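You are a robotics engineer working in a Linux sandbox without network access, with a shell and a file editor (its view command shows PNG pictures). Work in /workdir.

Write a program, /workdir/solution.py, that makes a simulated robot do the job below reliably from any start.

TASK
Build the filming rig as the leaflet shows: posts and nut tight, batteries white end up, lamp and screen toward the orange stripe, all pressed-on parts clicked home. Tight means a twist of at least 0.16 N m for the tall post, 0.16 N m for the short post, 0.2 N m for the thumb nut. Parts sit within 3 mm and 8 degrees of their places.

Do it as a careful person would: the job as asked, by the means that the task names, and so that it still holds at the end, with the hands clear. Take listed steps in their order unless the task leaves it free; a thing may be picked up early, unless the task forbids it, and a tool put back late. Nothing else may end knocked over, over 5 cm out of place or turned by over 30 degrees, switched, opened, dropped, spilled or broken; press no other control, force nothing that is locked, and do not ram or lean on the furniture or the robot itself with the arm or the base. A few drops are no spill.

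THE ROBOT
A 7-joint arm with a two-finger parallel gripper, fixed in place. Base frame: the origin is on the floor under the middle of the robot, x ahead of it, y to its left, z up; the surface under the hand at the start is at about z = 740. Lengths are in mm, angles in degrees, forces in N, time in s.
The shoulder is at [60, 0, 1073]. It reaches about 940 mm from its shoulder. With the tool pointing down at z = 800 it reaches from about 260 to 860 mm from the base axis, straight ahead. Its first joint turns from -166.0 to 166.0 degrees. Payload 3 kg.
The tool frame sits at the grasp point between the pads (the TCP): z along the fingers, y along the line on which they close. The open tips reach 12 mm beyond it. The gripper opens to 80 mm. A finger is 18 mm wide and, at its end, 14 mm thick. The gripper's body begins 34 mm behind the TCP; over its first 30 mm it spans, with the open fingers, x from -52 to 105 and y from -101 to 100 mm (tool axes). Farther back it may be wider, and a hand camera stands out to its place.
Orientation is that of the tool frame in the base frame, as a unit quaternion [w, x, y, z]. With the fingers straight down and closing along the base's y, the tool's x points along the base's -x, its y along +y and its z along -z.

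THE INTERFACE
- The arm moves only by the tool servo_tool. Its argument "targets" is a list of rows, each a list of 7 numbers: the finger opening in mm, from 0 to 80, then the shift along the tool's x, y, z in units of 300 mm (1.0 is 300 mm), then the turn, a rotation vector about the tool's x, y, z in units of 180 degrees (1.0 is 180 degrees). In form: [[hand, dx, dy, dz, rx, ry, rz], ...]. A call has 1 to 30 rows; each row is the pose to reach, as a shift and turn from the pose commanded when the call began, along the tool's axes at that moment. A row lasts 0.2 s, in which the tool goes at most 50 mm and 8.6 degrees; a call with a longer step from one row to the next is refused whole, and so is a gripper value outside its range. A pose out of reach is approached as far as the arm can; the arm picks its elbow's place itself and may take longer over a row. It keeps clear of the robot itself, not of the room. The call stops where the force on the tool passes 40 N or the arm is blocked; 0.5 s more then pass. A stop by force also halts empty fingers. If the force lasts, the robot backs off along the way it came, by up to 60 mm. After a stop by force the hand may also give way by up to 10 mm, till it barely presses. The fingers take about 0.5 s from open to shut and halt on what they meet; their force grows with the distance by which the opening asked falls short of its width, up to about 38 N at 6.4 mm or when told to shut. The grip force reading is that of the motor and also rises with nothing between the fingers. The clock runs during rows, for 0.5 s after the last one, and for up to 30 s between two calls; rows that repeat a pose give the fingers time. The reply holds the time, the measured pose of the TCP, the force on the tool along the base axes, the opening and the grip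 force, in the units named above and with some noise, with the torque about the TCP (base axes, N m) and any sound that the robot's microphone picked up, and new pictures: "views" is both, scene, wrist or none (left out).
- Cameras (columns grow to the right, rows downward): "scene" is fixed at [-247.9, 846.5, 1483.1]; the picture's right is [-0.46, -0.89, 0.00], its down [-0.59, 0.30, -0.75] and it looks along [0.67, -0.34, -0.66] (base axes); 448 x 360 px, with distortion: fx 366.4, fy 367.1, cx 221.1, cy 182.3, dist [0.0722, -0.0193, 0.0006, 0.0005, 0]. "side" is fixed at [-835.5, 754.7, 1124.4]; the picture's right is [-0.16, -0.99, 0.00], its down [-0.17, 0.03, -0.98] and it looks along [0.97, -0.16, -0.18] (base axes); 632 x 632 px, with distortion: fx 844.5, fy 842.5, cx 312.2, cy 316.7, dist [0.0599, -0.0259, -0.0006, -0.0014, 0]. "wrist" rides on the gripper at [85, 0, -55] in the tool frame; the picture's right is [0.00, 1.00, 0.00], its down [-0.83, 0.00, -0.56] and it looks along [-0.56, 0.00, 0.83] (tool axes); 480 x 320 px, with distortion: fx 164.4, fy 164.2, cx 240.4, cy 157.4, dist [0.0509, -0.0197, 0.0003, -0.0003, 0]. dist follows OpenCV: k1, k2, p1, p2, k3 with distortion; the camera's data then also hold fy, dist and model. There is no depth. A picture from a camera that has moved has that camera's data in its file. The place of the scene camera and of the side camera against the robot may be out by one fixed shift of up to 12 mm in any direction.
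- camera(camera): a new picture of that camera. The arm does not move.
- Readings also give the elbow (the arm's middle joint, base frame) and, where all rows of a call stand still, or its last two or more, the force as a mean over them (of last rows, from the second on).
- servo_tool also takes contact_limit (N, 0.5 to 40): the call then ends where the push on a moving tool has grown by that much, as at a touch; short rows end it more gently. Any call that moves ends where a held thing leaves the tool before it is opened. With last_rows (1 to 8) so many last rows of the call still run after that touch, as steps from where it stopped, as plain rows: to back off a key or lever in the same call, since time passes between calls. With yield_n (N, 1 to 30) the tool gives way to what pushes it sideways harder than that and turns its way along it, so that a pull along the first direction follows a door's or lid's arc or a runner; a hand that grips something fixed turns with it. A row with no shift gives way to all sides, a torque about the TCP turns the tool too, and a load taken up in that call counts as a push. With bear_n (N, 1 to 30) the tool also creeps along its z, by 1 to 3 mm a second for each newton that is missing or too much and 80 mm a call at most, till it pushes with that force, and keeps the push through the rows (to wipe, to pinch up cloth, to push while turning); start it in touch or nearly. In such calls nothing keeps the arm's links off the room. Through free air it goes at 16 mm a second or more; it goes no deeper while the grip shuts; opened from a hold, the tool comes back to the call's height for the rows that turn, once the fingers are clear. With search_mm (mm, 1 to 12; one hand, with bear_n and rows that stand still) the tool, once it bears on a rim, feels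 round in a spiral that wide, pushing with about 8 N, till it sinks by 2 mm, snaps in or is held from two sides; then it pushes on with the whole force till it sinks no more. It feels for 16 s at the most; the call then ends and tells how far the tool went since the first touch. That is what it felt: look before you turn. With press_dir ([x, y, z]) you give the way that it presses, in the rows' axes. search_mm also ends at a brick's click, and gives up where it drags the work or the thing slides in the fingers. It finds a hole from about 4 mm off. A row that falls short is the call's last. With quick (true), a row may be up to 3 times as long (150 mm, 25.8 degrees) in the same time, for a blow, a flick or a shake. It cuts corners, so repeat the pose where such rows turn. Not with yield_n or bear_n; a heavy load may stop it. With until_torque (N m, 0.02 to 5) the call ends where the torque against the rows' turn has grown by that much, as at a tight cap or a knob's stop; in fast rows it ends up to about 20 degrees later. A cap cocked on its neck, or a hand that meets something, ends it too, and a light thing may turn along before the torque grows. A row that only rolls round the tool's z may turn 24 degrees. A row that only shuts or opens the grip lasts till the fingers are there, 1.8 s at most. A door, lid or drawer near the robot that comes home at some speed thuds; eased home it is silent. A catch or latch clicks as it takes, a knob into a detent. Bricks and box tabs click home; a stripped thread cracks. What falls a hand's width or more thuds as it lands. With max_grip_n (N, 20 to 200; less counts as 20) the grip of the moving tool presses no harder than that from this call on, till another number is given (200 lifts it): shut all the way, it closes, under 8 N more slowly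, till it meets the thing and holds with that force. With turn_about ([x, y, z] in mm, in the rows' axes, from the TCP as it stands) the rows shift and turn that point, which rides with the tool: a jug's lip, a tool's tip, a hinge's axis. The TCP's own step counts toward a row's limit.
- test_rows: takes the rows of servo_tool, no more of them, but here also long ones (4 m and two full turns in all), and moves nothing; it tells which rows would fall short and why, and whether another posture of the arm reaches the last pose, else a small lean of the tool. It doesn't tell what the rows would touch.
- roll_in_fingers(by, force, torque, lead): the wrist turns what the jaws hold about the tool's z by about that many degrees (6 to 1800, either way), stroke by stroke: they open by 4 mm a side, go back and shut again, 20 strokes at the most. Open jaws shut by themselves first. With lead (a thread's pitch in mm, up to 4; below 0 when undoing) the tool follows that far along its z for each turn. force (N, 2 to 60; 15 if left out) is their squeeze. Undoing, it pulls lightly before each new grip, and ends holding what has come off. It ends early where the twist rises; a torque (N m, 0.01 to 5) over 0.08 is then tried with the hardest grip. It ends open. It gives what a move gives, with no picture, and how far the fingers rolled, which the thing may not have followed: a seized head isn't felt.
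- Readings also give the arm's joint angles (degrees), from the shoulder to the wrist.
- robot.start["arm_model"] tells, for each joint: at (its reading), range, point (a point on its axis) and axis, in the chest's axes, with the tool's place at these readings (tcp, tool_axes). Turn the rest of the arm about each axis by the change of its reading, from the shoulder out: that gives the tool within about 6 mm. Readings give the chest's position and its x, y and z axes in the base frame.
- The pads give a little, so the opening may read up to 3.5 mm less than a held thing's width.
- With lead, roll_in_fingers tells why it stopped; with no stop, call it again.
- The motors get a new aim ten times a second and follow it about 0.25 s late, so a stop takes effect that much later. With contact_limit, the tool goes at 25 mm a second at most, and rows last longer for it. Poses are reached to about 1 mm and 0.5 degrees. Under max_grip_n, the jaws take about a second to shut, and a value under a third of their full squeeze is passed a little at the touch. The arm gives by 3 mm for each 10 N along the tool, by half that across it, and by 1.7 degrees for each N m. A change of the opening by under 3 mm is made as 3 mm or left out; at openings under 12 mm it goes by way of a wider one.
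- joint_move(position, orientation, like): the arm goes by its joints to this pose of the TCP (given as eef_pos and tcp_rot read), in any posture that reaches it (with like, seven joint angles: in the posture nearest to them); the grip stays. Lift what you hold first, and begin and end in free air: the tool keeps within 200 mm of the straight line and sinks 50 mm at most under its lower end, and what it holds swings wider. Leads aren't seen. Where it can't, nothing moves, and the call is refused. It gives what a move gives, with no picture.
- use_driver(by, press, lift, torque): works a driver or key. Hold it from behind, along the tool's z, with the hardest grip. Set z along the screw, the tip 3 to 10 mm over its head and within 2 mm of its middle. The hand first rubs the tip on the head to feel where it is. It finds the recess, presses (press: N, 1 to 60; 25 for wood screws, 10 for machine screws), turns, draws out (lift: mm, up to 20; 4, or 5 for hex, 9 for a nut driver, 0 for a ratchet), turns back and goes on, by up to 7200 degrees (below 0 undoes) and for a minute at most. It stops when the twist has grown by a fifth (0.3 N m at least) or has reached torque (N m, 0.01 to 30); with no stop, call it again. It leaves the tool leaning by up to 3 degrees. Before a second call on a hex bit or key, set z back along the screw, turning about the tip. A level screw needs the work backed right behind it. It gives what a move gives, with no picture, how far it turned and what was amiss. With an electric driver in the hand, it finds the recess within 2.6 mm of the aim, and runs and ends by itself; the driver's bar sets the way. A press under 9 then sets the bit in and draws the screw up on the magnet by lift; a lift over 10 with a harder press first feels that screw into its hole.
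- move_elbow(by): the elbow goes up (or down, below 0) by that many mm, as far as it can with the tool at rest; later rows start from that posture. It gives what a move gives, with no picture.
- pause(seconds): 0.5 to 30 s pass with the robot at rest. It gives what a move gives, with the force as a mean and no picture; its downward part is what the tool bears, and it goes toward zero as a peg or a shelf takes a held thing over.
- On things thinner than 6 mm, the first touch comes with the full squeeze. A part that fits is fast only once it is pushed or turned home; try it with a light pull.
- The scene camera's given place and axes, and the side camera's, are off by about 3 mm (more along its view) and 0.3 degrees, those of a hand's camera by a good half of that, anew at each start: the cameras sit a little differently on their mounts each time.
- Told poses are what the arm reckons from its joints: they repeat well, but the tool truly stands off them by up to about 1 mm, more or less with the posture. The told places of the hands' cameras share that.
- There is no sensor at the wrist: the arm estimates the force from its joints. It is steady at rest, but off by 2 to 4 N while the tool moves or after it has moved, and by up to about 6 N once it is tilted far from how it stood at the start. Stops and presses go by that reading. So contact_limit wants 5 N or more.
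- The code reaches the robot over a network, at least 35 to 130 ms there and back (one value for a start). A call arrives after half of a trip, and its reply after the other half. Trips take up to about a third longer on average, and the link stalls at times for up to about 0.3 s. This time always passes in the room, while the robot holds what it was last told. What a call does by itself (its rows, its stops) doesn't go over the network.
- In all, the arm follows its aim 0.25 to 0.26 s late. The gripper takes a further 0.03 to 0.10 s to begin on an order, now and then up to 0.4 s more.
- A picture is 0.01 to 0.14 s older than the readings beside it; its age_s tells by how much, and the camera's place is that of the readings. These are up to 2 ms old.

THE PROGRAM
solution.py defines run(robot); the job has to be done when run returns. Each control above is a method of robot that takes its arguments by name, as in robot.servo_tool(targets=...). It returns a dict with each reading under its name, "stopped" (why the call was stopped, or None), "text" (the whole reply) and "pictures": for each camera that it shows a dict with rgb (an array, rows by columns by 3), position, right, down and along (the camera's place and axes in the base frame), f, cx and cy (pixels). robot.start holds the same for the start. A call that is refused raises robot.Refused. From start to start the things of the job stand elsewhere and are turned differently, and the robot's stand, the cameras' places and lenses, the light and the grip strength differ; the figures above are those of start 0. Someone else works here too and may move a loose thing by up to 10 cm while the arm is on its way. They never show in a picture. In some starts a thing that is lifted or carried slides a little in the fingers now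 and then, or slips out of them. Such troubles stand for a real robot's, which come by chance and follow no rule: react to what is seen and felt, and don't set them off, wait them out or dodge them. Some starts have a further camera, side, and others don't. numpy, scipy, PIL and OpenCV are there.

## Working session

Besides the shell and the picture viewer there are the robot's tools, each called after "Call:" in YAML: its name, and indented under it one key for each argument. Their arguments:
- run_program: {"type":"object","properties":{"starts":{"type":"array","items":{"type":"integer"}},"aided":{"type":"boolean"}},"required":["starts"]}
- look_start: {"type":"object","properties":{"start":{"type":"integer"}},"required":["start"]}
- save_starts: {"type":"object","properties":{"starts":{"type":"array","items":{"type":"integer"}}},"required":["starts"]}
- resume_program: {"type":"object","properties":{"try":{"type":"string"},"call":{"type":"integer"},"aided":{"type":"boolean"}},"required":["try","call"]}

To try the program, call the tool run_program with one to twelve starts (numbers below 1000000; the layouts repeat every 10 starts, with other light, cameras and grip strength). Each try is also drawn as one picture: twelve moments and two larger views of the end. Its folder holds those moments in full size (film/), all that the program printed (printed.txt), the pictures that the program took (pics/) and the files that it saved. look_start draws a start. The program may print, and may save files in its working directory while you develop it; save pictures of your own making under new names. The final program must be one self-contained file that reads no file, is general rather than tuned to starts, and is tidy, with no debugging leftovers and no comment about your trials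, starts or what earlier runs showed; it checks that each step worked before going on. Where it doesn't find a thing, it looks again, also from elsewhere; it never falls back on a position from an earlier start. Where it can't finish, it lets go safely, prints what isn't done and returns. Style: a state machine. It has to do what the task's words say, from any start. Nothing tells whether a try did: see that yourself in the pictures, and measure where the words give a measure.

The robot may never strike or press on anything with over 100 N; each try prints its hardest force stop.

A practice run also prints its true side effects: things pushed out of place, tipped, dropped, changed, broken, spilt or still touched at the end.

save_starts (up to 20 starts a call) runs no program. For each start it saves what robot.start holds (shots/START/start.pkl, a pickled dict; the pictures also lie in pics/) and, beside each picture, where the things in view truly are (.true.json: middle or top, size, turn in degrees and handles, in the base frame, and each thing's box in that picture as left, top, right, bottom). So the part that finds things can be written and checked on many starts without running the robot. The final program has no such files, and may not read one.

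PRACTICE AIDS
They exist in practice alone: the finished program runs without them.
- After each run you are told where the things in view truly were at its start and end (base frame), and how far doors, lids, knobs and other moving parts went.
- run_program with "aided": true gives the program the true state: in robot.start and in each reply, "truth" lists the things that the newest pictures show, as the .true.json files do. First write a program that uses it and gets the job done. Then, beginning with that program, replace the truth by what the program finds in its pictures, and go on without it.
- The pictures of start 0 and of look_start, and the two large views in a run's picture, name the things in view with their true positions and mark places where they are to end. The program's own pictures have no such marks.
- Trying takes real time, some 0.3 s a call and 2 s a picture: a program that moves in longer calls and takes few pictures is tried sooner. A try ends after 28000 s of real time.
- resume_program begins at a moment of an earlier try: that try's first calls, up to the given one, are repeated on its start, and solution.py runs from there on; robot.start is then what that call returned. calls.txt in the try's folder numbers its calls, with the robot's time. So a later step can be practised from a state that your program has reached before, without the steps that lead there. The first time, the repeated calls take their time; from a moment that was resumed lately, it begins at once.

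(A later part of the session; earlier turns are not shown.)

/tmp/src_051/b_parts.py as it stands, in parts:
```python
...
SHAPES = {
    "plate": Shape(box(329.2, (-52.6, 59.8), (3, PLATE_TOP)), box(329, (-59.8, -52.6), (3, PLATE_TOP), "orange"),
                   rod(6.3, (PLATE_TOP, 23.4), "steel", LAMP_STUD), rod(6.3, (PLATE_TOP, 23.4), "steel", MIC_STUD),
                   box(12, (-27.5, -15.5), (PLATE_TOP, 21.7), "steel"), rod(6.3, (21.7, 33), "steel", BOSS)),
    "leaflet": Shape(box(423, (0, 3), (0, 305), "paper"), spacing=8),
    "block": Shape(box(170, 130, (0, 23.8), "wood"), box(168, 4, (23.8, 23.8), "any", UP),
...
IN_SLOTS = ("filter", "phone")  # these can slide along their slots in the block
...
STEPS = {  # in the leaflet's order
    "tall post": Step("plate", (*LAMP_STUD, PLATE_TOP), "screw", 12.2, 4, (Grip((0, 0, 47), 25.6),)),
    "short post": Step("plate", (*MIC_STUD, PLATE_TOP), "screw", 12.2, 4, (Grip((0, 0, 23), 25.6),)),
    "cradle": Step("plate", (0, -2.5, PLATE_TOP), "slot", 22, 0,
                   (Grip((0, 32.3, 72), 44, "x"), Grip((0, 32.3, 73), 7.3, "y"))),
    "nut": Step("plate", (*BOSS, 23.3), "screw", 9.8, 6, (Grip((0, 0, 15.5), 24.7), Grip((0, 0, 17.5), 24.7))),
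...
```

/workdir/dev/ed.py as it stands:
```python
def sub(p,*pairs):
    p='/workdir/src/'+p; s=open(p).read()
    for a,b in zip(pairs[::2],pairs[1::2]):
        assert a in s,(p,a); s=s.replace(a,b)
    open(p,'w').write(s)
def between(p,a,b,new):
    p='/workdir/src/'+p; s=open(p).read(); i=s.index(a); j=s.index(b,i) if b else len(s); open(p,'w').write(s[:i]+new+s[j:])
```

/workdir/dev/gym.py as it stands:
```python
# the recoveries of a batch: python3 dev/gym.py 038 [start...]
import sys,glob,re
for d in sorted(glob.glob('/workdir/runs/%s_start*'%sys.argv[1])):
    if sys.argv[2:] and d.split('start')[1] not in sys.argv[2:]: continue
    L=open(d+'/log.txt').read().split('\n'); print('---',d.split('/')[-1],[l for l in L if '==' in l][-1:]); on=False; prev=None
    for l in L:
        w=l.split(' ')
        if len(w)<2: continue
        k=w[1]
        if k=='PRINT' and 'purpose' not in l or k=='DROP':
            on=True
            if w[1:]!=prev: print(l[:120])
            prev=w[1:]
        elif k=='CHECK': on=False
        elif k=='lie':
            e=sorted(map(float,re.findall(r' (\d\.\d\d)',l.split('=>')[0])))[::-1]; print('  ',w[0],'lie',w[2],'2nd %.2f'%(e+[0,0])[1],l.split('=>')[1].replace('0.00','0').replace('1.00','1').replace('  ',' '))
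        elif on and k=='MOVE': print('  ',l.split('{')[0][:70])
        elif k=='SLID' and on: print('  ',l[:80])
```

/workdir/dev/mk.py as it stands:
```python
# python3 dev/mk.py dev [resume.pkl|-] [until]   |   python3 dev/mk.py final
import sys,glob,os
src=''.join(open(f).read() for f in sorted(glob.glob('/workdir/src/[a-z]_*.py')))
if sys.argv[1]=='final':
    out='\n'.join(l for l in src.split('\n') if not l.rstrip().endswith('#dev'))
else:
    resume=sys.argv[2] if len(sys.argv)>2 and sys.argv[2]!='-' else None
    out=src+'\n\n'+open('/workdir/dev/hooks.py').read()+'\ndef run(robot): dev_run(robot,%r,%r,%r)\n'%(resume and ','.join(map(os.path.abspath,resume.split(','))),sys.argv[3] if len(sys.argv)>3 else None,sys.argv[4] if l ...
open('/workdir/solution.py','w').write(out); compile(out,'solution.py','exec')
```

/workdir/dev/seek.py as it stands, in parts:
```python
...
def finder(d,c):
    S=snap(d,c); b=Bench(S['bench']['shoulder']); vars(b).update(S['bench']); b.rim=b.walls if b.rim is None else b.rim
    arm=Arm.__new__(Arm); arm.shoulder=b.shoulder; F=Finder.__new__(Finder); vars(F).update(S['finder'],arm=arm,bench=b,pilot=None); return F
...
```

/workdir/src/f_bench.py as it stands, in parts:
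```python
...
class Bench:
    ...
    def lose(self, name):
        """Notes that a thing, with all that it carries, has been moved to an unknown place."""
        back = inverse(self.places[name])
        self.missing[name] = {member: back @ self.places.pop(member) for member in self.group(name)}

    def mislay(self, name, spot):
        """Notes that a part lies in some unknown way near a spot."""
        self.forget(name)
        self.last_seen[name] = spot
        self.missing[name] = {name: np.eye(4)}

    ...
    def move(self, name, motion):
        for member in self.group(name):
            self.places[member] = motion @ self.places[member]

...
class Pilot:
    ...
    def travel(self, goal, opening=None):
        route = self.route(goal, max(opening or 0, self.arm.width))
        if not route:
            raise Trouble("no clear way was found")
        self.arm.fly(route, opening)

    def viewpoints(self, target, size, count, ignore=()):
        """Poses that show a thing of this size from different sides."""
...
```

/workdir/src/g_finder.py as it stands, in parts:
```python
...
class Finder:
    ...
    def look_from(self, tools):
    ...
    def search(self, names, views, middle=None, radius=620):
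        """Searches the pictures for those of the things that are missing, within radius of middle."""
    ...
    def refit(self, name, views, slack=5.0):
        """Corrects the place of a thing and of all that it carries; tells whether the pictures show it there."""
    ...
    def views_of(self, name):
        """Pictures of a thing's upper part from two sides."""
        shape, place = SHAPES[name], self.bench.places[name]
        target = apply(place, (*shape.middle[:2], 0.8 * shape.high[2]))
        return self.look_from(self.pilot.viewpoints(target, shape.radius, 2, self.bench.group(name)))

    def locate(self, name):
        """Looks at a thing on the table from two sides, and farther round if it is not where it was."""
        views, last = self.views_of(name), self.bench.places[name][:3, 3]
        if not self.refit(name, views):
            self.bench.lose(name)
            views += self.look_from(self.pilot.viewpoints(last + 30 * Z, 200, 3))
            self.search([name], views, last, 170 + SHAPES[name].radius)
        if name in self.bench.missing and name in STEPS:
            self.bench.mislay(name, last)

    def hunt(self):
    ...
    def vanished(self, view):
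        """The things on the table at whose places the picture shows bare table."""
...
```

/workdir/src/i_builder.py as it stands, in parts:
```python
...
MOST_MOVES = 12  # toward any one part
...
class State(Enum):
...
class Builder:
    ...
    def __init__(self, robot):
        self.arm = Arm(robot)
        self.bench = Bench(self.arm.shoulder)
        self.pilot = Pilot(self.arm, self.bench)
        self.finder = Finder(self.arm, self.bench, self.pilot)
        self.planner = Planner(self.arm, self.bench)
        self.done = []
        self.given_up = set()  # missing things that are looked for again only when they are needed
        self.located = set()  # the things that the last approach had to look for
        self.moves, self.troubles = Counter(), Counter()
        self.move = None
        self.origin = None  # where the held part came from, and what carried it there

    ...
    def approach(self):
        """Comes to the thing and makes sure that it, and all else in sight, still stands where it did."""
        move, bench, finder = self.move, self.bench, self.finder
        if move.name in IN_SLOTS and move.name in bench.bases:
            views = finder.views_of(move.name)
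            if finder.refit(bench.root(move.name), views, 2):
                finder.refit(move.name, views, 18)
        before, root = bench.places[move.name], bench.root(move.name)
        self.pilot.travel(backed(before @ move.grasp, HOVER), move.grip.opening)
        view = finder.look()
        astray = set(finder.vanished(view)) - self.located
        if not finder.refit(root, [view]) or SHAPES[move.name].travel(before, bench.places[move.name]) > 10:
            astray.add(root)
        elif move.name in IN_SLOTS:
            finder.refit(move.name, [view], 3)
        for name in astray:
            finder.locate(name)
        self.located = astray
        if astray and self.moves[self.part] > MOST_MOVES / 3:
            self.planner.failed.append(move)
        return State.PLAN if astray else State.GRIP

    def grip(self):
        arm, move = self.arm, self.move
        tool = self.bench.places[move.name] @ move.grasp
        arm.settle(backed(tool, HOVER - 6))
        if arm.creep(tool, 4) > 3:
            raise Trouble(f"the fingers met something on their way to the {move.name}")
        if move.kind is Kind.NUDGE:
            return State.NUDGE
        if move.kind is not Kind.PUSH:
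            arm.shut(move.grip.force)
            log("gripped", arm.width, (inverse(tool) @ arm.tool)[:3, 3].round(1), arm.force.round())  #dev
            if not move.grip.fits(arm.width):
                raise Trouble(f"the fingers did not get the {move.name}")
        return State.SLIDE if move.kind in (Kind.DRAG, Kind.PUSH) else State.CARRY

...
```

Call:
resume_program:
  try: "051_start6329"
  call: 169
  aided: true

```text
start 6329: the program ran to its end; ended at 818 s after 134 calls; force stops 0; side effects: none; picture: runs/052_start6329/film.png
truly, at the start (base frame, mm): rig plate middle [515.0, 628.0, 757.0], turned -48.0 degrees; phone cradle middle [166.0, 841.0, 788.0], turned -22.0 degrees; smartphone middle [801.0, 413.0, 781.0], turned -59.0 degrees; microphone middle [748.0, 322.0, 795.0], turned -59.0 degrees; lamp filter middle [760.0, 388.0, 790.0], turned -59.0 degrees; battery middle [691.0, 416.0, 770.0], turned -59.0 degrees; battery middle [716.0, 373.0, 770.0], turned -59.0 degrees; tall post middle [344.0, 743.0, 776.0], turned 152.0 degrees; short post middle [544.0, 307.0, 764.0], turned 135.0 degrees; thumb nut middle [276.0, 573.0, 749.0], turned 158.0 degrees; video lamp middle [370.0, 821.0, 777.0], turned -41.0 degrees; battery cover middle [212.0, 614.0, 749.0], turned -15.0 degrees; top clamp middle [426.0, 435.0, 751.0], turned -58.0 degrees; microphone holder middle [608.0, 323.0, 762.0], turned -52.0 degrees; windscreen middle [680.0, 266.0, 762.0], turned -31.0 degrees
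truly, at the end (base frame, mm): rig plate middle [515.0, 597.0, 757.0], turned -40.0 degrees; phone cradle middle [166.0, 841.0, 788.0], turned -22.0 degrees; smartphone middle [801.0, 413.0, 781.0], turned -59.0 degrees; microphone middle [748.0, 322.0, 795.0], turned -59.0 degrees; lamp filter middle [760.0, 388.0, 790.0], turned -59.0 degrees; battery middle [691.0, 416.0, 770.0], turned -59.0 degrees; battery middle [716.0, 373.0, 770.0], turned -59.0 degrees; tall post middle [310.0, 746.0, 753.0], turned 76.0 degrees; short post middle [544.0, 307.0, 764.0], turned 135.0 degrees; thumb nut middle [276.0, 573.0, 749.0], turned 158.0 degrees; video lamp middle [370.0, 821.0, 777.0], turned -41.0 degrees; battery cover middle [212.0, 614.0, 749.0], turned -15.0 degrees; top clamp middle [426.0, 435.0, 751.0], turned -58.0 degrees; microphone holder middle [608.0, 323.0, 762.0], turned -52.0 degrees; windscreen middle [680.0, 266.0, 762.0], turned -31.0 degrees; leaflet middle [609.0, 807.0, 873.0], turned -45.0 degrees
tall post, plan: no way to go on was found
tall post, plan: no way to go on was found
tall post, plan: no way to go on was found
tall post, plan: no way to go on was found
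tall post, plan: no way to go on was found
tall post, plan: no way to go on was found
Not done: tall post, short post, cradle, nut, lamp, holder, left battery, right battery, filter, cover, phone, microphone, windscreen, clamp
```

Call:
resume_program:
  try: "051_start6321"
  call: 262
  aided: true

```text
start 6321: the program ran to its end; ended at 996 s after 106 calls; force stops 0; side effects: none; picture: runs/053_start6321/film.png
truly, at the start (base frame, mm): rig plate middle [515.0, 620.0, 757.0], turned -61.0 degrees; phone cradle middle [151.0, 801.0, 788.0], turned -86.0 degrees; smartphone middle [813.0, 439.0, 781.0], turned -51.0 degrees; microphone middle [772.0, 342.0, 795.0], turned -51.0 degrees; lamp filter middle [775.0, 409.0, 790.0], turned -51.0 degrees; battery middle [703.0, 427.0, 770.0], turned -51.0 degrees; battery middle [734.0, 388.0, 770.0], turned -51.0 degrees; tall post middle [252.0, 750.0, 776.0], turned 121.0 degrees; short post middle [422.0, 368.0, 764.0], turned 156.0 degrees; thumb nut middle [331.0, 487.0, 749.0], turned 156.0 degrees; video lamp middle [378.0, 834.0, 777.0], turned -52.0 degrees; battery cover middle [201.0, 653.0, 749.0], turned -44.0 degrees; top clamp middle [431.0, 498.0, 751.0], turned -63.0 degrees; microphone holder middle [605.0, 401.0, 762.0], turned -29.0 degrees; windscreen middle [710.0, 293.0, 762.0], turned -10.0 degrees
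truly, at the end (base frame, mm): rig plate middle [504.0, 585.0, 757.0], turned -50.0 degrees; phone cradle middle [502.0, 582.0, 799.0], turned -51.0 degrees; smartphone middle [813.0, 439.0, 781.0], turned -51.0 degrees; microphone middle [772.0, 342.0, 795.0], turned -51.0 degrees; lamp filter middle [775.0, 409.0, 790.0], turned -51.0 degrees; battery middle [703.0, 427.0, 770.0], turned -51.0 degrees; battery middle [734.0, 388.0, 770.0], turned -51.0 degrees; tall post middle [426.0, 695.0, 788.0], turned 31.0 degrees; short post middle [598.0, 487.0, 775.0], turned 152.0 degrees; thumb nut middle [331.0, 487.0, 749.0], turned 156.0 degrees; video lamp middle [264.0, 744.0, 777.0], turned -52.0 degrees; battery cover middle [201.0, 653.0, 749.0], turned -44.0 degrees; top clamp middle [431.0, 498.0, 751.0], turned -63.0 degrees; microphone holder middle [605.0, 401.0, 762.0], turned -29.0 degrees; windscreen middle [710.0, 293.0, 762.0], turned -10.0 degrees; leaflet middle [645.0, 794.0, 873.0], turned -45.0 degrees
halted
```

Call:
resume_program:
  try: "051_start6322"
  call: 402
  aided: true

```text
start 6322: the program ran to its end; ended at 1347 s after 89 calls; force stops 0; side effects: none; picture: runs/054_start6322/film.png
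truly, at the start (base frame, mm): rig plate middle [473.0, 589.0, 757.0], turned -43.0 degrees; phone cradle middle [172.0, 745.0, 788.0], turned -71.0 degrees; smartphone middle [743.0, 474.0, 781.0], turned -42.0 degrees; microphone middle [717.0, 372.0, 795.0], turned -42.0 degrees; lamp filter middle [710.0, 438.0, 790.0], turned -42.0 degrees; battery middle [636.0, 446.0, 770.0], turned -42.0 degrees; battery middle [673.0, 412.0, 770.0], turned -42.0 degrees; tall post middle [452.0, 772.0, 776.0], turned 120.0 degrees; short post middle [563.0, 322.0, 764.0], turned 105.0 degrees; thumb nut middle [323.0, 544.0, 749.0], turned 131.0 degrees; video lamp middle [353.0, 820.0, 777.0], turned -59.0 degrees; battery cover middle [278.0, 792.0, 749.0], turned -25.0 degrees; top clamp middle [412.0, 458.0, 751.0], turned -47.0 degrees; microphone holder middle [632.0, 339.0, 762.0], turned -32.0 degrees; windscreen middle [668.0, 204.0, 762.0], turned -49.0 degrees
truly, at the end (base frame, mm): rig plate middle [472.0, 589.0, 757.0], turned -43.0 degrees; phone cradle middle [471.0, 587.0, 799.0], turned -43.0 degrees; smartphone middle [700.0, 444.0, 781.0], turned -43.0 degrees; microphone middle [673.0, 341.0, 795.0], turned -43.0 degrees; lamp filter middle [667.0, 408.0, 790.0], turned -43.0 degrees; battery middle [371.0, 702.0, 873.0], turned -17.0 degrees; battery middle [628.0, 382.0, 770.0], turned -43.0 degrees; tall post middle [380.0, 688.0, 788.0], turned 102.0 degrees; short post middle [578.0, 504.0, 775.0], turned 123.0 degrees; thumb nut middle [457.0, 573.0, 772.0], turned -111.0 degrees; video lamp middle [378.0, 685.0, 849.0], turned -43.0 degrees; battery cover middle [129.0, 736.0, 749.0], turned -14.0 degrees; top clamp middle [412.0, 458.0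, 751.0], turned -47.0 degrees; microphone holder middle [578.0, 504.0, 809.0], turned -15.0 degrees; windscreen middle [668.0, 204.0, 762.0], turned -49.0 degrees; leaflet middle [687.0, 735.0, 873.0], turned -42.0 degrees
halted
```

Call:
resume_program:
  try: "051_start6326"
  call: 571
  aided: true

```text
start 6326: the program ran to its end; ended at 2108 s after 176 calls; force stops 0; side effects: none; picture: runs/055_start6326/film.png
truly, at the start (base frame, mm): rig plate middle [527.0, 611.0, 757.0], turned -48.0 degrees; phone cradle middle [173.0, 778.0, 788.0], turned -81.0 degrees; smartphone middle [792.0, 434.0, 781.0], turned -33.0 degrees; microphone middle [783.0, 329.0, 795.0], turned -33.0 degrees; lamp filter middle [766.0, 394.0, 790.0], turned -33.0 degrees; battery middle [691.0, 389.0, 770.0], turned -33.0 degrees; battery middle [733.0, 362.0, 770.0], turned -33.0 degrees; tall post middle [263.0, 745.0, 776.0], turned 148.0 degrees; short post middle [606.0, 392.0, 764.0], turned 129.0 degrees; thumb nut middle [313.0, 488.0, 749.0], turned 102.0 degrees; video lamp middle [382.0, 790.0, 777.0], turned -47.0 degrees; battery cover middle [255.0, 552.0, 749.0], turned -43.0 degrees; top clamp middle [342.0, 580.0, 751.0], turned -53.0 degrees; microphone holder middle [581.0, 344.0, 762.0], turned -29.0 degrees; windscreen middle [658.0, 315.0, 762.0], turned -38.0 degrees
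truly, at the end (base frame, mm): rig plate middle [531.0, 587.0, 757.0], turned -43.0 degrees; phone cradle middle [529.0, 585.0, 799.0], turned -43.0 degrees; smartphone middle [747.0, 389.0, 781.0], turned -30.0 degrees; microphone middle [744.0, 284.0, 795.0], turned -30.0 degrees; lamp filter middle [723.0, 348.0, 790.0], turned -30.0 degrees; battery middle [430.0, 700.0, 873.0], turned 2.0 degrees; battery middle [454.0, 678.0, 873.0], turned -10.0 degrees; tall post middle [439.0, 687.0, 788.0], turned 47.0 degrees; short post middle [636.0, 502.0, 775.0], turned 152.0 degrees; thumb nut middle [516.0, 571.0, 772.0], turned -144.0 degrees; video lamp middle [436.0, 684.0, 849.0], turned -44.0 degrees; battery cover middle [255.0, 552.0, 749.0], turned -43.0 degrees; top clamp middle [342.0, 580.0, 751.0], turned -53.0 degrees; microphone holder middle [636.0, 502.0, 809.0], turned -12.0 degrees; windscreen middle [556.0, 261.0, 762.0], turned -39.0 degrees; leaflet middle [659.0, 801.0, 873.0], turned -46.0 degrees
halted
```

```bash
cd /workdir; grep -v "refit\|lie " runs/052_start6329/log.txt | cut -c1-170 | head -50; python3 dev/gym.py 053 | head -30;  python3 dev/gym.py 055 | head -40
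```

```text
#170 == PLAN tall post real 78s sim 422
#170 MOVE TURN tall post (0, 0, 45) lean 60 {'grip': 4, 'strain': 2, 'reach': 4, 'lean': 15}
#172 bare tall post 0.66 ERR(-3.5 0.9 0.4 t91/90)
#176 == PLAN tall post real 86s sim 438
#176 MOVE TURN tall post (0, 0, 45) lean 60 {'grip': 2, 'strain': 2, 'table': 4, 'reach': 3, 'lean': 15}
#179 bare tall post 0.65 ERR(-1.6 -0.1 0.4 t91/90)
#183 == PLAN tall post real 94s sim 459
#183 MOVE TURN tall post (0, 0, 45) lean 60 {'grip': 4, 'strain': 2, 'reach': 3, 'lean': 15}
#186 bare tall post 0.69 ERR(-1.4 0.1 0.4 t91/90)
#190 == PLAN tall post real 103s sim 480
#190 MOVE TURN tall post (0, 0, 45) lean 60 {'grip': 2, 'strain': 2, 'table': 4, 'reach': 3, 'lean': 15}
#193 bare tall post 0.66 ERR(-1.5 -0.1 0.4 t91/90)
#197 == PLAN tall post real 111s sim 501
#197 MOVE TURN tall post (0, 0, 45) lean 60 {'grip': 4, 'strain': 2, 'reach': 3, 'lean': 15}
#200 bare tall post 0.62 ERR(-1.5 0.0 0.4 t91/90)
#204 == PLAN tall post real 119s sim 521
#204 MOVE TURN tall post (0, 0, 45) lean 60 {'grip': 2, 'strain': 2, 'table': 4, 'reach': 3, 'lean': 15}
#207 bare tall post 0.64 ERR(-1.4 -0.3 0.4 t91/90)
#211 == PLAN tall post real 126s sim 542
#211 MOVE TURN tall post (0, 0, 45) lean 60 {'grip': 4, 'strain': 2, 'reach': 3, 'lean': 15}
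#214 bare tall post 0.70 ERR(-1.6 -0.2 0.4 t91/90)
#218 == PLAN tall post real 135s sim 563
#218 MOVE TURN tall post (0, 0, 45) lean 60 {'grip': 2, 'strain': 2, 'table': 4, 'reach': 3, 'lean': 15}
#221 bare tall post 0.65 ERR(-1.6 0.0 0.4 t91/90)
#225 == PLAN tall post real 142s sim 583
#225 PRINT tall post, plan: no way to go on was found
#225 == RECOVER tall post real 145s sim 583
#241 == PLAN tall post real 162s sim 620
#241 PRINT tall post, plan: no way to go on was found
#241 == RECOVER tall post real 165s sim 620
#257 == PLAN tall post real 183s sim 665
#257 PRINT tall post, plan: no way to go on was found
#257 == RECOVER tall post real 194s sim 665
#271 == PLAN tall post real 210s sim 709
#271 PRINT tall post, plan: no way to go on was found
#271 == RECOVER tall post real 213s sim 709
#286 == PLAN tall post real 229s sim 747
#286 PRINT tall post, plan: no way to go on was found
#286 == RECOVER tall post real 240s sim 747
#300 == PLAN tall post real 256s sim 790
#300 PRINT tall post, plan: no way to go on was found
#300 == RECOVER tall post real 266s sim 790
#300 == FINISH tall post real 266s sim 790
#300 PRINT Not done: tall post, short post, cradle, nut, lamp, holder, left battery, right battery, filter, cover, phone, microphone, windscreen, clamp
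--- 053_start6321 ['#369 == PLAN nut real 305s sim 996']
   #273 lie cradle 2nd 0.55  0.55 up(1 -0 0) at(205 929 762) ERR(0.7 -3.0 -0.2 y-145.9 t90/90)
   #289 lie cradle 2nd 0.16  0.55 up(1 -0 0) at(133 872 762) ERR(0.1 -2.0 -0.2 y-106.5 t90/90)
   #320 lie cradle 2nd 0.14  0.42 up(1 0 -0) at(113 509 762) ERR(0.7 -0.4 -0.2 y-107.2 t90/90)
   #347 lie cradle 2nd 0.16  0.53 up(-0 0 1) at(112 498 787) ERR(0.3 -0.5 -0.5 y0.0)
#369 PRINT halted
--- 055_start6326 ['#748 == PLAN filter real 975s sim 2108']
   #582 lie right 2nd 0.57  0.58 up(0 1 0) at(612 497 756) ERR(-0.5 0.1 -1.8 t90/90)
   #613 lie right 2nd 0.00  0.05 up(0.02 1 0.08) at(598 440 752) ERR(-14.6 -56.6 -5.8 t90/85)
   #621 lie right 2nd 0.33  0.37 up(-0 1 -0) at(612 497 756) ERR(-0.6 -0.0 -1.8 t90/90)
   #627 lie right 2nd 0.58  0.58 up(-0.01 1 0.02) at(613 497 755) ERR(-0.4 0.3 -2.5 t90/89)
   #647 lie right 2nd 0.00  0.11 up(0.02 1 0.05) at(594 451 756) ERR(-13.3 -33.0 -2.4 t90/87)
   #655 lie right 2nd 0.44  0.44 up(-0.03 1 0.04) at(606 484 756) ERR(-0.8 0.2 -1.7 t90/88)
   #663 lie right 2nd 0.62  0.62 up(-0.04 1 0.03) at(606 484 756) ERR(-0.5 0.3 -1.8 t90/88)
   #682 lie right 2nd 0.00  0.03 up(0.03 0.35 -0.94) at(582 437 765) ERR(-8.1 -19.4 6.5 t90/160)
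   #690 lie right 2nd 0.38  0.40 up(-0 1 0) at(589 457 756) ERR(-0.6 1.1 -1.8 t90/90)
   #698 lie right 2nd 0.57  0.60 up(-0 1 0) at(589 457 756) ERR(-0.9 1.3 -1.8 t90/90)
   #726 lie right 2nd 0.00  0.35 up(0 -0 1) at(380 412 763) ERR(-1.0 0.6 -1.5)
#748 PRINT halted
```

```bash
cd /workdir; sed -n 2,14p runs/052_start6329/log.txt | cut -c1-150; grep -n "evidence" src/c_vision.py; sed -n '/def evidence/,/^$/p' src/c_vision.py; grep -v "refit\|lie " runs/055_start6326/log.txt | cut -c1-170 | head -30
```

```text
#170 MOVE TURN tall post (0, 0, 45) lean 60 {'grip': 4, 'strain': 2, 'reach': 4, 'lean': 15}
#172 bare tall post 0.66 ERR(-3.5 0.9 0.4 t91/90)
#172 refit tall post s0.27 n160 c0.29 d(-1.8 0.2 0.0|0.0 0.0 -0.5) ERR(-5.2 1.4 0.4 t91/90)
#176 refit tall post s0.39 n270 c1.00 d(2.3 0.9 0.0|0.0 0.0 3.0) ERR(-1.6 -0.1 0.4 t91/90)
#176 == PLAN tall post real 86s sim 438
#176 MOVE TURN tall post (0, 0, 45) lean 60 {'grip': 2, 'strain': 2, 'table': 4, 'reach': 3, 'lean': 15}
#179 bare tall post 0.65 ERR(-1.6 -0.1 0.4 t91/90)
#179 refit tall post s0.26 n157 c0.26 d(2.5 -0.9 0.0|0.0 0.0 -1.1) ERR(1.1 -0.3 0.4 t91/90)
#183 refit tall post s0.34 n286 c1.00 d(0.1 0.1 0.0|0.0 0.0 -0.1) ERR(-1.4 0.1 0.4 t91/90)
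#183 == PLAN tall post real 94s sim 459
#183 MOVE TURN tall post (0, 0, 45) lean 60 {'grip': 4, 'strain': 2, 'reach': 3, 'lean': 15}
#186 bare tall post 0.69 ERR(-1.4 0.1 0.4 t91/90)
#186 refit tall post s0.24 n158 c0.29 d(4.5 -0.7 0.0|0.0 0.0 -0.5) ERR(3.1 -0.4 0.4 t91/90)
160:        """The same view, in which what these things account for is no evidence of anything else."""
288:    def evidence(self):
330:    return max(fits, key=lambda fit: fit.evidence)
    def evidence(self):
        return self.support * self.colour * min(self.seen / 15, 1)

#572 == RECOVER right battery real 666s sim 1646
#582 == PLAN right battery real 681s sim 1663
#582 MOVE NUDGE right battery (0, 0, 0) lean 72 {'lean': 3, 'lever': 9, 'cramp': 66, 'way': 9, 'rolls': 3}
#589 == PLAN right battery real 697s sim 1694
#589 MOVE NUDGE right battery (0, 0, 0) lean 74 {'lean': 7, 'lever': 9, 'cramp': 66, 'way': 9, 'rolls': 3}
#595 == PLAN right battery real 712s sim 1716
#595 MOVE NUDGE right battery (0, 0, 0) lean 68 {'lean': 5, 'lever': 9, 'cramp': 66, 'way': 9, 'rolls': 3}
#613 == PLAN right battery real 738s sim 1758
#627 MOVE NUDGE right battery (0, 0, 0) lean 71 {'lean': 3, 'lever': 9, 'cramp': 66, 'way': 9, 'rolls': 3}
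#647 == PLAN right battery real 798s sim 1849
#663 MOVE NUDGE right battery (0, 0, 0) lean 74 {'lean': 3, 'lever': 6, 'cramp': 46, 'way': 9, 'rolls': 3}
#682 == PLAN right battery real 876s sim 1954
#698 MOVE TURN right battery (0, 0, 44) lean 60 {'grip': 5, 'strain': 2, 'lean': 15}
#706 gripped 12.9 [-0.1 -0.1  0.3] [ 0. -1. -2.]
#709 held right battery s0.42 n28 c0.41 d(-3.4 0.2 2.5|-0.0 0.1 -0.0) s0 0.37 c0 0.30 w12.9 ERR(-1.3 -1.2 -5.5 t1/0) ERR(-1.8 -1.6 -9.7 t1/0)
#726 == PLAN right battery real 952s sim 2066
#726 MOVE MOUNT right battery (0, 0, 49) lean 0 {'lamp': 4}
#734 gripped 13.2 [ 0.5 -0.1  0.3] [-2. -0. -0.]
#737 held right battery s0.88 n53 c0.62 d(-0.2 -0.3 -0.0|0.1 -0.1 0.0) s0 0.88 c0 0.62 w13.2 ERR(-1.1 2.5 -2.3 t1/0) ERR(-0.7 2.8 -2.2 t1/0)
#742 lowered [0.4 0.2 0.9] [-1.  2. -0.]
#748 CHECK right battery s0.94 n66 c0.56 d(0.4 -0.0 0.5|-0.0 -0.0 0.0) ERR(-0.8 1.3 -2.3)
#748 == PLAN filter real 975s sim 2108
#748 PRINT halted
```

```bash
cd /workdir; sed -n '/^#582 MOVE/,/^#613 ==/p' runs/055_start6326/log.txt | cut -c1-150; sed -n '/^#589\|^59\|^60/p' runs/055_start6326/calls.txt | head -0; grep -n "locate(" src/*.py
```

```text
#582 MOVE NUDGE right battery (0, 0, 0) lean 72 {'lean': 3, 'lever': 9, 'cramp': 66, 'way': 9, 'rolls': 3}
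#585 refit right battery s0.32 n5 c0.00 d(-0.4 1.9 0.0|-0.0 0.0 0.1) ERR(-1.0 2.0 -1.8 t90/90)
#589 refit right battery s0.73 n154 c0.67 d(0.1 0.0 -0.0|0.0 -0.0 -0.2) ERR(-0.5 0.2 -1.8 t90/90)
#589 == PLAN right battery real 697s sim 1694
#589 MOVE NUDGE right battery (0, 0, 0) lean 74 {'lean': 7, 'lever': 9, 'cramp': 66, 'way': 9, 'rolls': 3}
#591 refit right battery s0.00 n0 c0.00 d(0.0 0.0 0.0|0.0 0.0 0.0) ERR(-0.5 0.2 -1.8 t90/90)
#595 refit right battery s0.73 n153 c0.65 d(0.2 -0.0 -0.0|-0.0 0.0 -0.1) ERR(-0.4 0.2 -1.8 t90/90)
#595 == PLAN right battery real 712s sim 1716
#595 MOVE NUDGE right battery (0, 0, 0) lean 68 {'lean': 5, 'lever': 9, 'cramp': 66, 'way': 9, 'rolls': 3}
#597 refit right battery s0.89 n103 c0.66 d(0.2 0.8 -0.0|0.0 -0.0 0.9) ERR(0.1 0.8 -1.8 t90/90)
#613 lie right battery 216 (567 419 r38)  => 0.05 up(0.02 1.00 0.08) at(598 440 752)  ERR(-14.6 -56.6 -5.8 t90/85)
#613 == PLAN right battery real 738s sim 1758
src/g_finder.py:271:    def locate(self, name):
src/i_builder.py:107:            finder.locate(name)
src/i_builder.py:144:        self.finder.locate(move.name)
src/i_builder.py:360:            self.finder.locate(carrier)
src/i_builder.py:378:        self.finder.locate("plate")
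```

```bash
cd /workdir; export OMP_NUM_THREADS=1 OPENBLAS_NUM_THREADS=1; cat > /tmp/e.py <<'E'
exec(open('/workdir/dev/ed.py').read())
between('i_builder.py','''        astray = set(finder.vanished(view))''','''    def grip(self):''','''        doubted = set(finder.vanished(view))
        if not finder.refit(root, [view]):
            doubted.add(root)
        elif move.name in IN_SLOTS:
            finder.refit(move.name, [view], 3)
        doubted -= self.confirmed
        if SHAPES[move.name].travel(before, bench.places[move.name]) > 10:
            doubted.add(root)
        self.confirmed = {name for name in doubted if finder.locate(name)}
        if doubted and self.moves[self.part] > MOST_MOVES / 3:
            self.planner.failed.append(move)
        return State.PLAN if doubted else State.GRIP

''')
sub('i_builder.py','''        self.located = set()  # the things that the last approach had to look for
''','''        self.confirmed = set()  # things that the last approach had doubts about, but then found in their places
''')
sub('g_finder.py','''        """Looks at a thing on the table from two sides, and farther round if it is not where it was."""
        views, last = self.views_of(name), self.bench.places[name][:3, 3]
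        if not self.refit(name, views):
            self.bench.lose(name)
            views += self.look_from(self.pilot.viewpoints(last + 30 * Z, 200, 3))
            self.search([name], views, last, 170 + SHAPES[name].radius)
        if name in self.bench.missing and name in STEPS:
            self.bench.mislay(name, last)
''','''        """Looks at a thing on the table from two sides, then farther round; tells whether it was still in its place."""
        views, last = self.views_of(name), self.bench.places[name][:3, 3]
        if self.refit(name, views):
            return True
        self.bench.lose(name)
        views += self.look_from(self.pilot.viewpoints(last + 30 * Z, 200, 3))
        self.search([name], views, last, 170 + SHAPES[name].radius)
        if name in self.bench.missing and name in STEPS:
            self.bench.mislay(name, last)
        return False
''')
E
python3 /tmp/e.py; awk 'length>120 && !/#dev/' src/*.py; sed -n '/def approach/,/def grip/p' src/i_builder.py; python3 dev/mk.py dev runs/051_start6329/s0169_PLAN.pkl next
```

```text
    def approach(self):
        """Comes to the thing and makes sure that it, and all else in sight, still stands where it did."""
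        move, bench, finder = self.move, self.bench, self.finder
        if move.name in IN_SLOTS and move.name in bench.bases:
            views = finder.views_of(move.name)
            if finder.refit(bench.root(move.name), views, 2):
                finder.refit(move.name, views, 18)
        before, root = bench.places[move.name], bench.root(move.name)
        self.pilot.travel(backed(before @ move.grasp, HOVER), move.grip.opening)
        view = finder.look()
        doubted = set(finder.vanished(view))
        if not finder.refit(root, [view]):
            doubted.add(root)
        elif move.name in IN_SLOTS:
            finder.refit(move.name, [view], 3)
        doubted -= self.confirmed
        if SHAPES[move.name].travel(before, bench.places[move.name]) > 10:
            doubted.add(root)
        self.confirmed = {name for name in doubted if finder.locate(name)}
        if doubted and self.moves[self.part] > MOST_MOVES / 3:
            self.planner.failed.append(move)
        return State.PLAN if doubted else State.GRIP

    def grip(self):
```

Call:
resume_program:
  try: "051_start6329"
  call: 169
  aided: true

```text
start 6329: the program ran to its end; ended at 2304 s after 630 calls; force stops 0; side effects: none; picture: runs/056_start6329/film.png
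truly, at the start (base frame, mm): rig plate middle [515.0, 628.0, 757.0], turned -48.0 degrees; phone cradle middle [166.0, 841.0, 788.0], turned -22.0 degrees; smartphone middle [801.0, 413.0, 781.0], turned -59.0 degrees; microphone middle [748.0, 322.0, 795.0], turned -59.0 degrees; lamp filter middle [760.0, 388.0, 790.0], turned -59.0 degrees; battery middle [691.0, 416.0, 770.0], turned -59.0 degrees; battery middle [716.0, 373.0, 770.0], turned -59.0 degrees; tall post middle [344.0, 743.0, 776.0], turned 152.0 degrees; short post middle [544.0, 307.0, 764.0], turned 135.0 degrees; thumb nut middle [276.0, 573.0, 749.0], turned 158.0 degrees; video lamp middle [370.0, 821.0, 777.0], turned -41.0 degrees; battery cover middle [212.0, 614.0, 749.0], turned -15.0 degrees; top clamp middle [426.0, 435.0, 751.0], turned -58.0 degrees; microphone holder middle [608.0, 323.0, 762.0], turned -52.0 degrees; windscreen middle [680.0, 266.0, 762.0], turned -31.0 degrees
truly, at the end (base frame, mm): rig plate middle [515.0, 597.0, 757.0], turned -40.0 degrees; phone cradle middle [166.0, 841.0, 788.0], turned -22.0 degrees; smartphone middle [801.0, 413.0, 781.0], turned -59.0 degrees; microphone middle [748.0, 322.0, 795.0], turned -59.0 degrees; lamp filter middle [760.0, 388.0, 790.0], turned -59.0 degrees; battery middle [691.0, 416.0, 770.0], turned -59.0 degrees; battery middle [716.0, 373.0, 770.0], turned -59.0 degrees; tall post middle [92.0, 518.0, 776.0], turned 163.0 degrees; short post middle [544.0, 307.0, 764.0], turned 135.0 degrees; thumb nut middle [276.0, 573.0, 749.0], turned 158.0 degrees; video lamp middle [371.0, 821.0, 777.0], turned -41.0 degrees; battery cover middle [212.0, 614.0, 749.0], turned -15.0 degrees; top clamp middle [426.0, 435.0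, 751.0], turned -58.0 degrees; microphone holder middle [608.0, 323.0, 762.0], turned -52.0 degrees; windscreen middle [680.0, 266.0, 762.0], turned -31.0 degrees; leaflet middle [609.0, 807.0, 873.0], turned -45.0 degrees
tall post, plan: not found: tall post
tall post, plan: no way to go on was found
tall post, plan: no way to go on was found
tall post, grip: the fingers did not get the tall post
tall post, grip: the fingers did not get the tall post
tall post, plan: no way to go on was found
Not done: tall post, short post, cradle, nut, lamp, holder, left battery, right battery, filter, cover, phone, microphone, windscreen, clamp
```

```bash
cd /workdir; grep -v "refit\|search" runs/056_start6329/log.txt | sed -E 's/\) ([0-9]\.[0-9]{2} )+=>/) =>/' | cut -c1-150 | head -75
```

```text
#170 == PLAN tall post real 0s sim 422
#170 MOVE TURN tall post (0, 0, 45) lean 60 {'grip': 4, 'strain': 2, 'reach': 4, 'lean': 15}
#172 bare tall post 0.69 ERR(-3.5 0.9 0.4 t91/90)
#176 == PLAN tall post real 8s sim 438
#176 MOVE TURN tall post (0, 0, 45) lean 60 {'grip': 2, 'strain': 2, 'lamp': 4, 'table': 4, 'reach': 5, 'lean': 15}
#179 bare tall post 0.64 ERR(-1.6 0.5 0.4 t91/90)
#185 gripped 24.7 [ 0.4 -0.3 -0.5] [-1.  0. -2.]
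#189 held tall post s0.31 n68 c0.89 d(-16.0 0.1 6.6|0.0 -0.0 0.0) s0 0.23 c0 0.91 w24.7 ERR(-0.3 0.2 2.0 t179/0) ERR(-0.3 2.4 -15.1 t179/0)
#207 lie tall post 319 (92 519 r45)  => 0.08 up(0.00 -0.00 1.00) at(91 519 777)  ERR(-1.2 0.5 0.7 t180/0)
#207 == PLAN tall post real 39s sim 499
#215 lie tall post 2520 (92 519 r135) => 0.16 up(0.00 0.00 1.00) at(92 518 777)  ERR(-0.3 0.1 0.7 t180/0)
#223 lie tall post 319 (91 518 r45)  => 0.08 up(-0.00 0.00 1.00) at(91 519 777)  ERR(-0.8 0.5 0.7 t180/0)
#231 lie tall post 2821 (302 519 r135)  => 0.07 up(0.02 0.99 0.17) at(381 620 758)  ERR(289.2 101.8 -18.3 t180/80)
#239 lie tall post 2821 (-12 701 r135)  => 0.03 up(-0.00 0.00 1.00) at(-127 775 777)  ERR(-219.3 257.2 0.7 t180/0)
#247 lie tall post 2821 (197 701 r135)  => 0.04 up(0.00 1.00 -0.00) at(168 822 766)  ERR(76.3 304.3 -10.4 t180/90)
#256 lie tall post 1967 (197 336 r135)  => 0.06 up(0.00 1.00 -0.00) at(64 395 753)  ERR(-27.6 -122.6 -22.6 t180/90)
#264 lie tall post 2738 (407 701 r135) => 0.19 up(0.04 0.96 -0.29) at(398 665 768)  ERR(306.5 147.4 -7.9 t180/107)
#272 lie tall post 319 (398 665 r45) => 0.13 up(0.04 0.82 -0.57) at(399 666 774)  ERR(307.1 147.5 -2.0 t180/125)
#280 lie tall post 2821 (407 336 r135)  => 0.07 up(0.00 0.00 -1.00) at(535 311 825)  ERR(442.8 -206.8 48.5 t180/180)
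#286 lie tall post 2563 (92 884 r135)  => 0.07 up(0.02 0.92 -0.40) at(10 940 765)  ERR(-81.6 422.2 -11.0 t180/113)
#295 lie tall post 2821 (512 519 r135) => 0.14 up(-0.01 0.96 -0.29) at(501 569 768)  ERR(409.1 51.3 -8.0 t180/107)
#303 lie tall post 319 (501 569 r45) => 0.14 up(0.01 0.98 -0.17) at(470 578 765)  ERR(377.8 60.1 -11.4 t180/100)
#311 lie tall post 319 (469 578 r45) => 0.16 up(-0.00 0.00 -1.00) at(498 560 788)  ERR(405.7 41.6 11.9 t180/180)
#319 lie tall post 319 (497 559 r45) => 0.19 up(-0.03 -0.28 -0.96) at(466 566 785)  ERR(374.2 48.0 9.1 t180/163)
#323 lie tall post 1202 (302 153 r135)  => 0.07 up(-0.00 -0.00 1.00) at(258 234 777)  ERR(166.3 -284.3 0.7 t180/0)
#327 lie tall post 2284 (302 884 r135) => 0.24 up(-0.05 0.18 0.98) at(337 803 777)  ERR(245.3 285.0 1.2 t180/11)
#333 lie tall post 319 (337 803 r45) => 0.15 up(0.03 -0.20 0.98) at(350 799 780)  ERR(258.2 280.5 3.8 t180/12)
#342 lie tall post 2821 (617 336 r135) => 0.17 up(0.05 -0.19 -0.98) at(591 472 786)  ERR(498.6 -46.4 10.4 t180/169)
#350 lie tall post 319 (590 471 r45) => 0.11 up(0.00 1.00 -0.00) at(568 492 765)  ERR(476.2 -26.2 -11.4 t180/90)
#382 PRINT tall post, plan: not found: tall post
#382 == RECOVER tall post real 414s sim 1026
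#386 == PLAN tall post real 419s sim 1046
#395 lie tall post 2116 (76 469 r135) => 0.14 up(-0.00 0.00 1.00) at(91 525 777)  ERR(-1.3 7.1 0.7 t180/0)
#403 lie tall post 319 (90 525 r45)  => 0.09 up(0.00 0.00 1.00) at(91 519 777)  ERR(-1.3 0.5 0.7 t180/0)
#411 lie tall post 2821 (286 469 r135)  => 0.06 up(0.00 1.00 0.00) at(250 581 753)  ERR(157.9 63.1 -22.6 t180/90)
#419 lie tall post 2659 (-28 652 r135)  => 0.03 up(-0.00 1.00 -0.00) at(-117 579 753)  ERR(-209.0 60.9 -22.6 t180/90)
#425 lie tall post 1363 (181 286 r135)  => 0.09 up(-0.00 1.00 -0.00) at(93 366 753)  ERR(0.6 -152.4 -22.6 t180/90)
#433 lie tall post 2821 (181 652 r135)  => 0.03 up(-0.10 -0.56 0.82) at(166 786 782)  ERR(73.9 267.6 6.3 t180/35)
#441 lie tall post 2821 (391 286 r135)  => 0.03 up(-0.21 -0.04 0.98) at(536 310 777)  ERR(444.1 -208.0 1.3 t180/12)
#449 lie tall post 2821 (391 652 r135) => 0.21 up(0.00 0.00 -1.00) at(385 648 788)  ERR(292.8 130.3 11.9 t180/180)
#457 lie tall post 319 (384 648 r45) => 0.17 up(-0.02 0.03 -1.00) at(386 649 790)  ERR(294.3 130.9 13.9 t180/178)
#463 lie tall post 2789 (76 834 r135)  => 0.03 up(-0.21 0.39 -0.90) at(154 820 788)  ERR(62.0 302.2 11.8 t180/154)
#471 lie tall post 2821 (496 469 r135) => 0.14 up(0.09 -0.27 -0.96) at(479 572 789)  ERR(386.9 54.4 12.8 t180/164)
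#479 lie tall post 319 (478 572 r45) => 0.13 up(0.00 -0.00 -1.00) at(488 567 788)  ERR(396.1 49.5 11.9 t180/180)
#483 lie tall post 1123 (-133 834 r135)  => 0.06 up(-0.18 -0.26 -0.95) at(-192 745 780)  ERR(-283.9 226.7 4.2 t180/162)
#489 lie tall post 2784 (286 834 r135) => 0.46 up(-0.00 1.00 0.00) at(411 883 753)  ERR(318.8 365.1 -22.6 t180/90)
#497 lie tall post 2821 (601 286 r135)  => 0.03 up(-0.09 -0.34 0.94) at(724 332 806)  ERR(632.2 -186.1 30.4 t180/21)
#503 lie tall post 1612 (601 652 r135) => 0.16 up(-0.01 0.93 -0.36) at(516 563 769)  ERR(424.1 45.3 -6.6 t180/111)
#511 lie tall post 319 (516 563 r45) => 0.16 up(-0.03 0.27 -0.96) at(482 561 789)  ERR(390.0 42.6 13.1 t180/164)
#519 lie tall post 319 (482 560 r45) => 0.17 up(-0.03 0.25 -0.97) at(498 561 788)  ERR(406.3 42.8 12.2 t180/165)
#527 lie tall post 2465 (496 104 r135)  => 0.02 up(0.00 0.00 1.00) at(373 106 777)  ERR(280.5 -412.1 0.7 t180/0)
#559 PRINT tall post, plan: no way to go on was found
#559 == RECOVER tall post real 788s sim 1556
#567 lie tall post 70 (-64 902 r45)  => 0.07 up(-0.22 0.55 0.81) at(-62 863 777)  ERR(-153.8 345.4 1.1 t180/36)
#567 == PLAN tall post real 799s sim 1585
#571 lie tall post 1134 (-64 902 r135)  => 0.07 up(-0.02 1.00 0.08) at(-142 808 760)  ERR(-233.7 289.6 -16.1 t180/85)
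#575 lie tall post 2512 (145 902 r135)  => 0.08 up(-0.10 0.16 0.98) at(177 879 861)  ERR(85.3 360.9 84.7 t180/11)
#586 lie tall post 2821 (40 719 r135)  => 0.02 up(-0.00 1.00 0.09) at(151 798 758)  ERR(58.9 280.0 -18.3 t180/85)
#594 lie tall post 2821 (250 719 r135) => 0.15 up(-0.02 -0.29 -0.96) at(372 667 790)  ERR(279.5 149.2 13.5 t180/163)
#602 lie tall post 319 (371 667 r45) => 0.16 up(-0.00 -0.00 -1.00) at(391 647 788)  ERR(298.7 129.0 11.9 t180/180)
#610 lie tall post 319 (390 647 r45) => 0.13 up(0.01 0.97 -0.23) at(392 664 768)  ERR(300.1 146.1 -8.1 t180/104)
#618 lie tall post 319 (392 664 r45) => 0.12 up(0.01 0.79 -0.61) at(399 664 775)  ERR(306.6 146.4 -0.6 t180/128)
#624 lie tall post 1412 (-64 536 r135)  => 0.05 up(-0.00 1.00 -0.00) at(-38 510 753)  ERR(-130.2 -7.5 -22.6 t180/90)
#629 lie tall post 1695 (355 902 r135) => 0.14 up(-0.20 -0.38 0.90) at(353 796 774)  ERR(260.7 277.6 -1.7 t180/26)
#635 lie tall post 319 (352 795 r45) => 0.17 up(-0.00 -0.00 1.00) at(354 800 777)  ERR(262.2 281.6 0.7 t180/0)
#635 PRINT tall post, plan: no way to go on was found
#635 == RECOVER tall post real 1002s sim 1778
#645 lie tall post 319 (354 799 r45) => 0.19 up(-0.09 -0.04 1.00) at(352 798 778)  ERR(259.5 279.9 1.7 t180/6)
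#645 == PLAN tall post real 1022s sim 1827
#645 MOVE NUDGE tall post (0, 0, 0) lean 33 {'lean': 5, 'cramp': 61, 'way': 9, 'rolls': 20}
#661 lie tall post 319 (282 740 r45)  => 0.01 up(-0.00 -0.00 1.00) at(313 765 777)  ERR(221.3 247.1 0.7 t180/0)
#661 == PLAN tall post real 1066s sim 1892
#669 lie tall post 2821 (282 740 r135) => 0.13 up(0.10 -0.29 0.95) at(344 806 779)  ERR(252.1 287.7 3.1 t180/18)
#677 lie tall post 2821 (72 740 r135)  => 0.05 up(0.00 1.00 0.00) at(157 829 766)  ERR(64.8 311.2 -10.4 t180/90)
#683 lie tall post 1805 (492 740 r135) => 0.12 up(0.00 -0.24 0.97) at(383 782 849)  ERR(291.4 263.7 73.3 t180/14)
```

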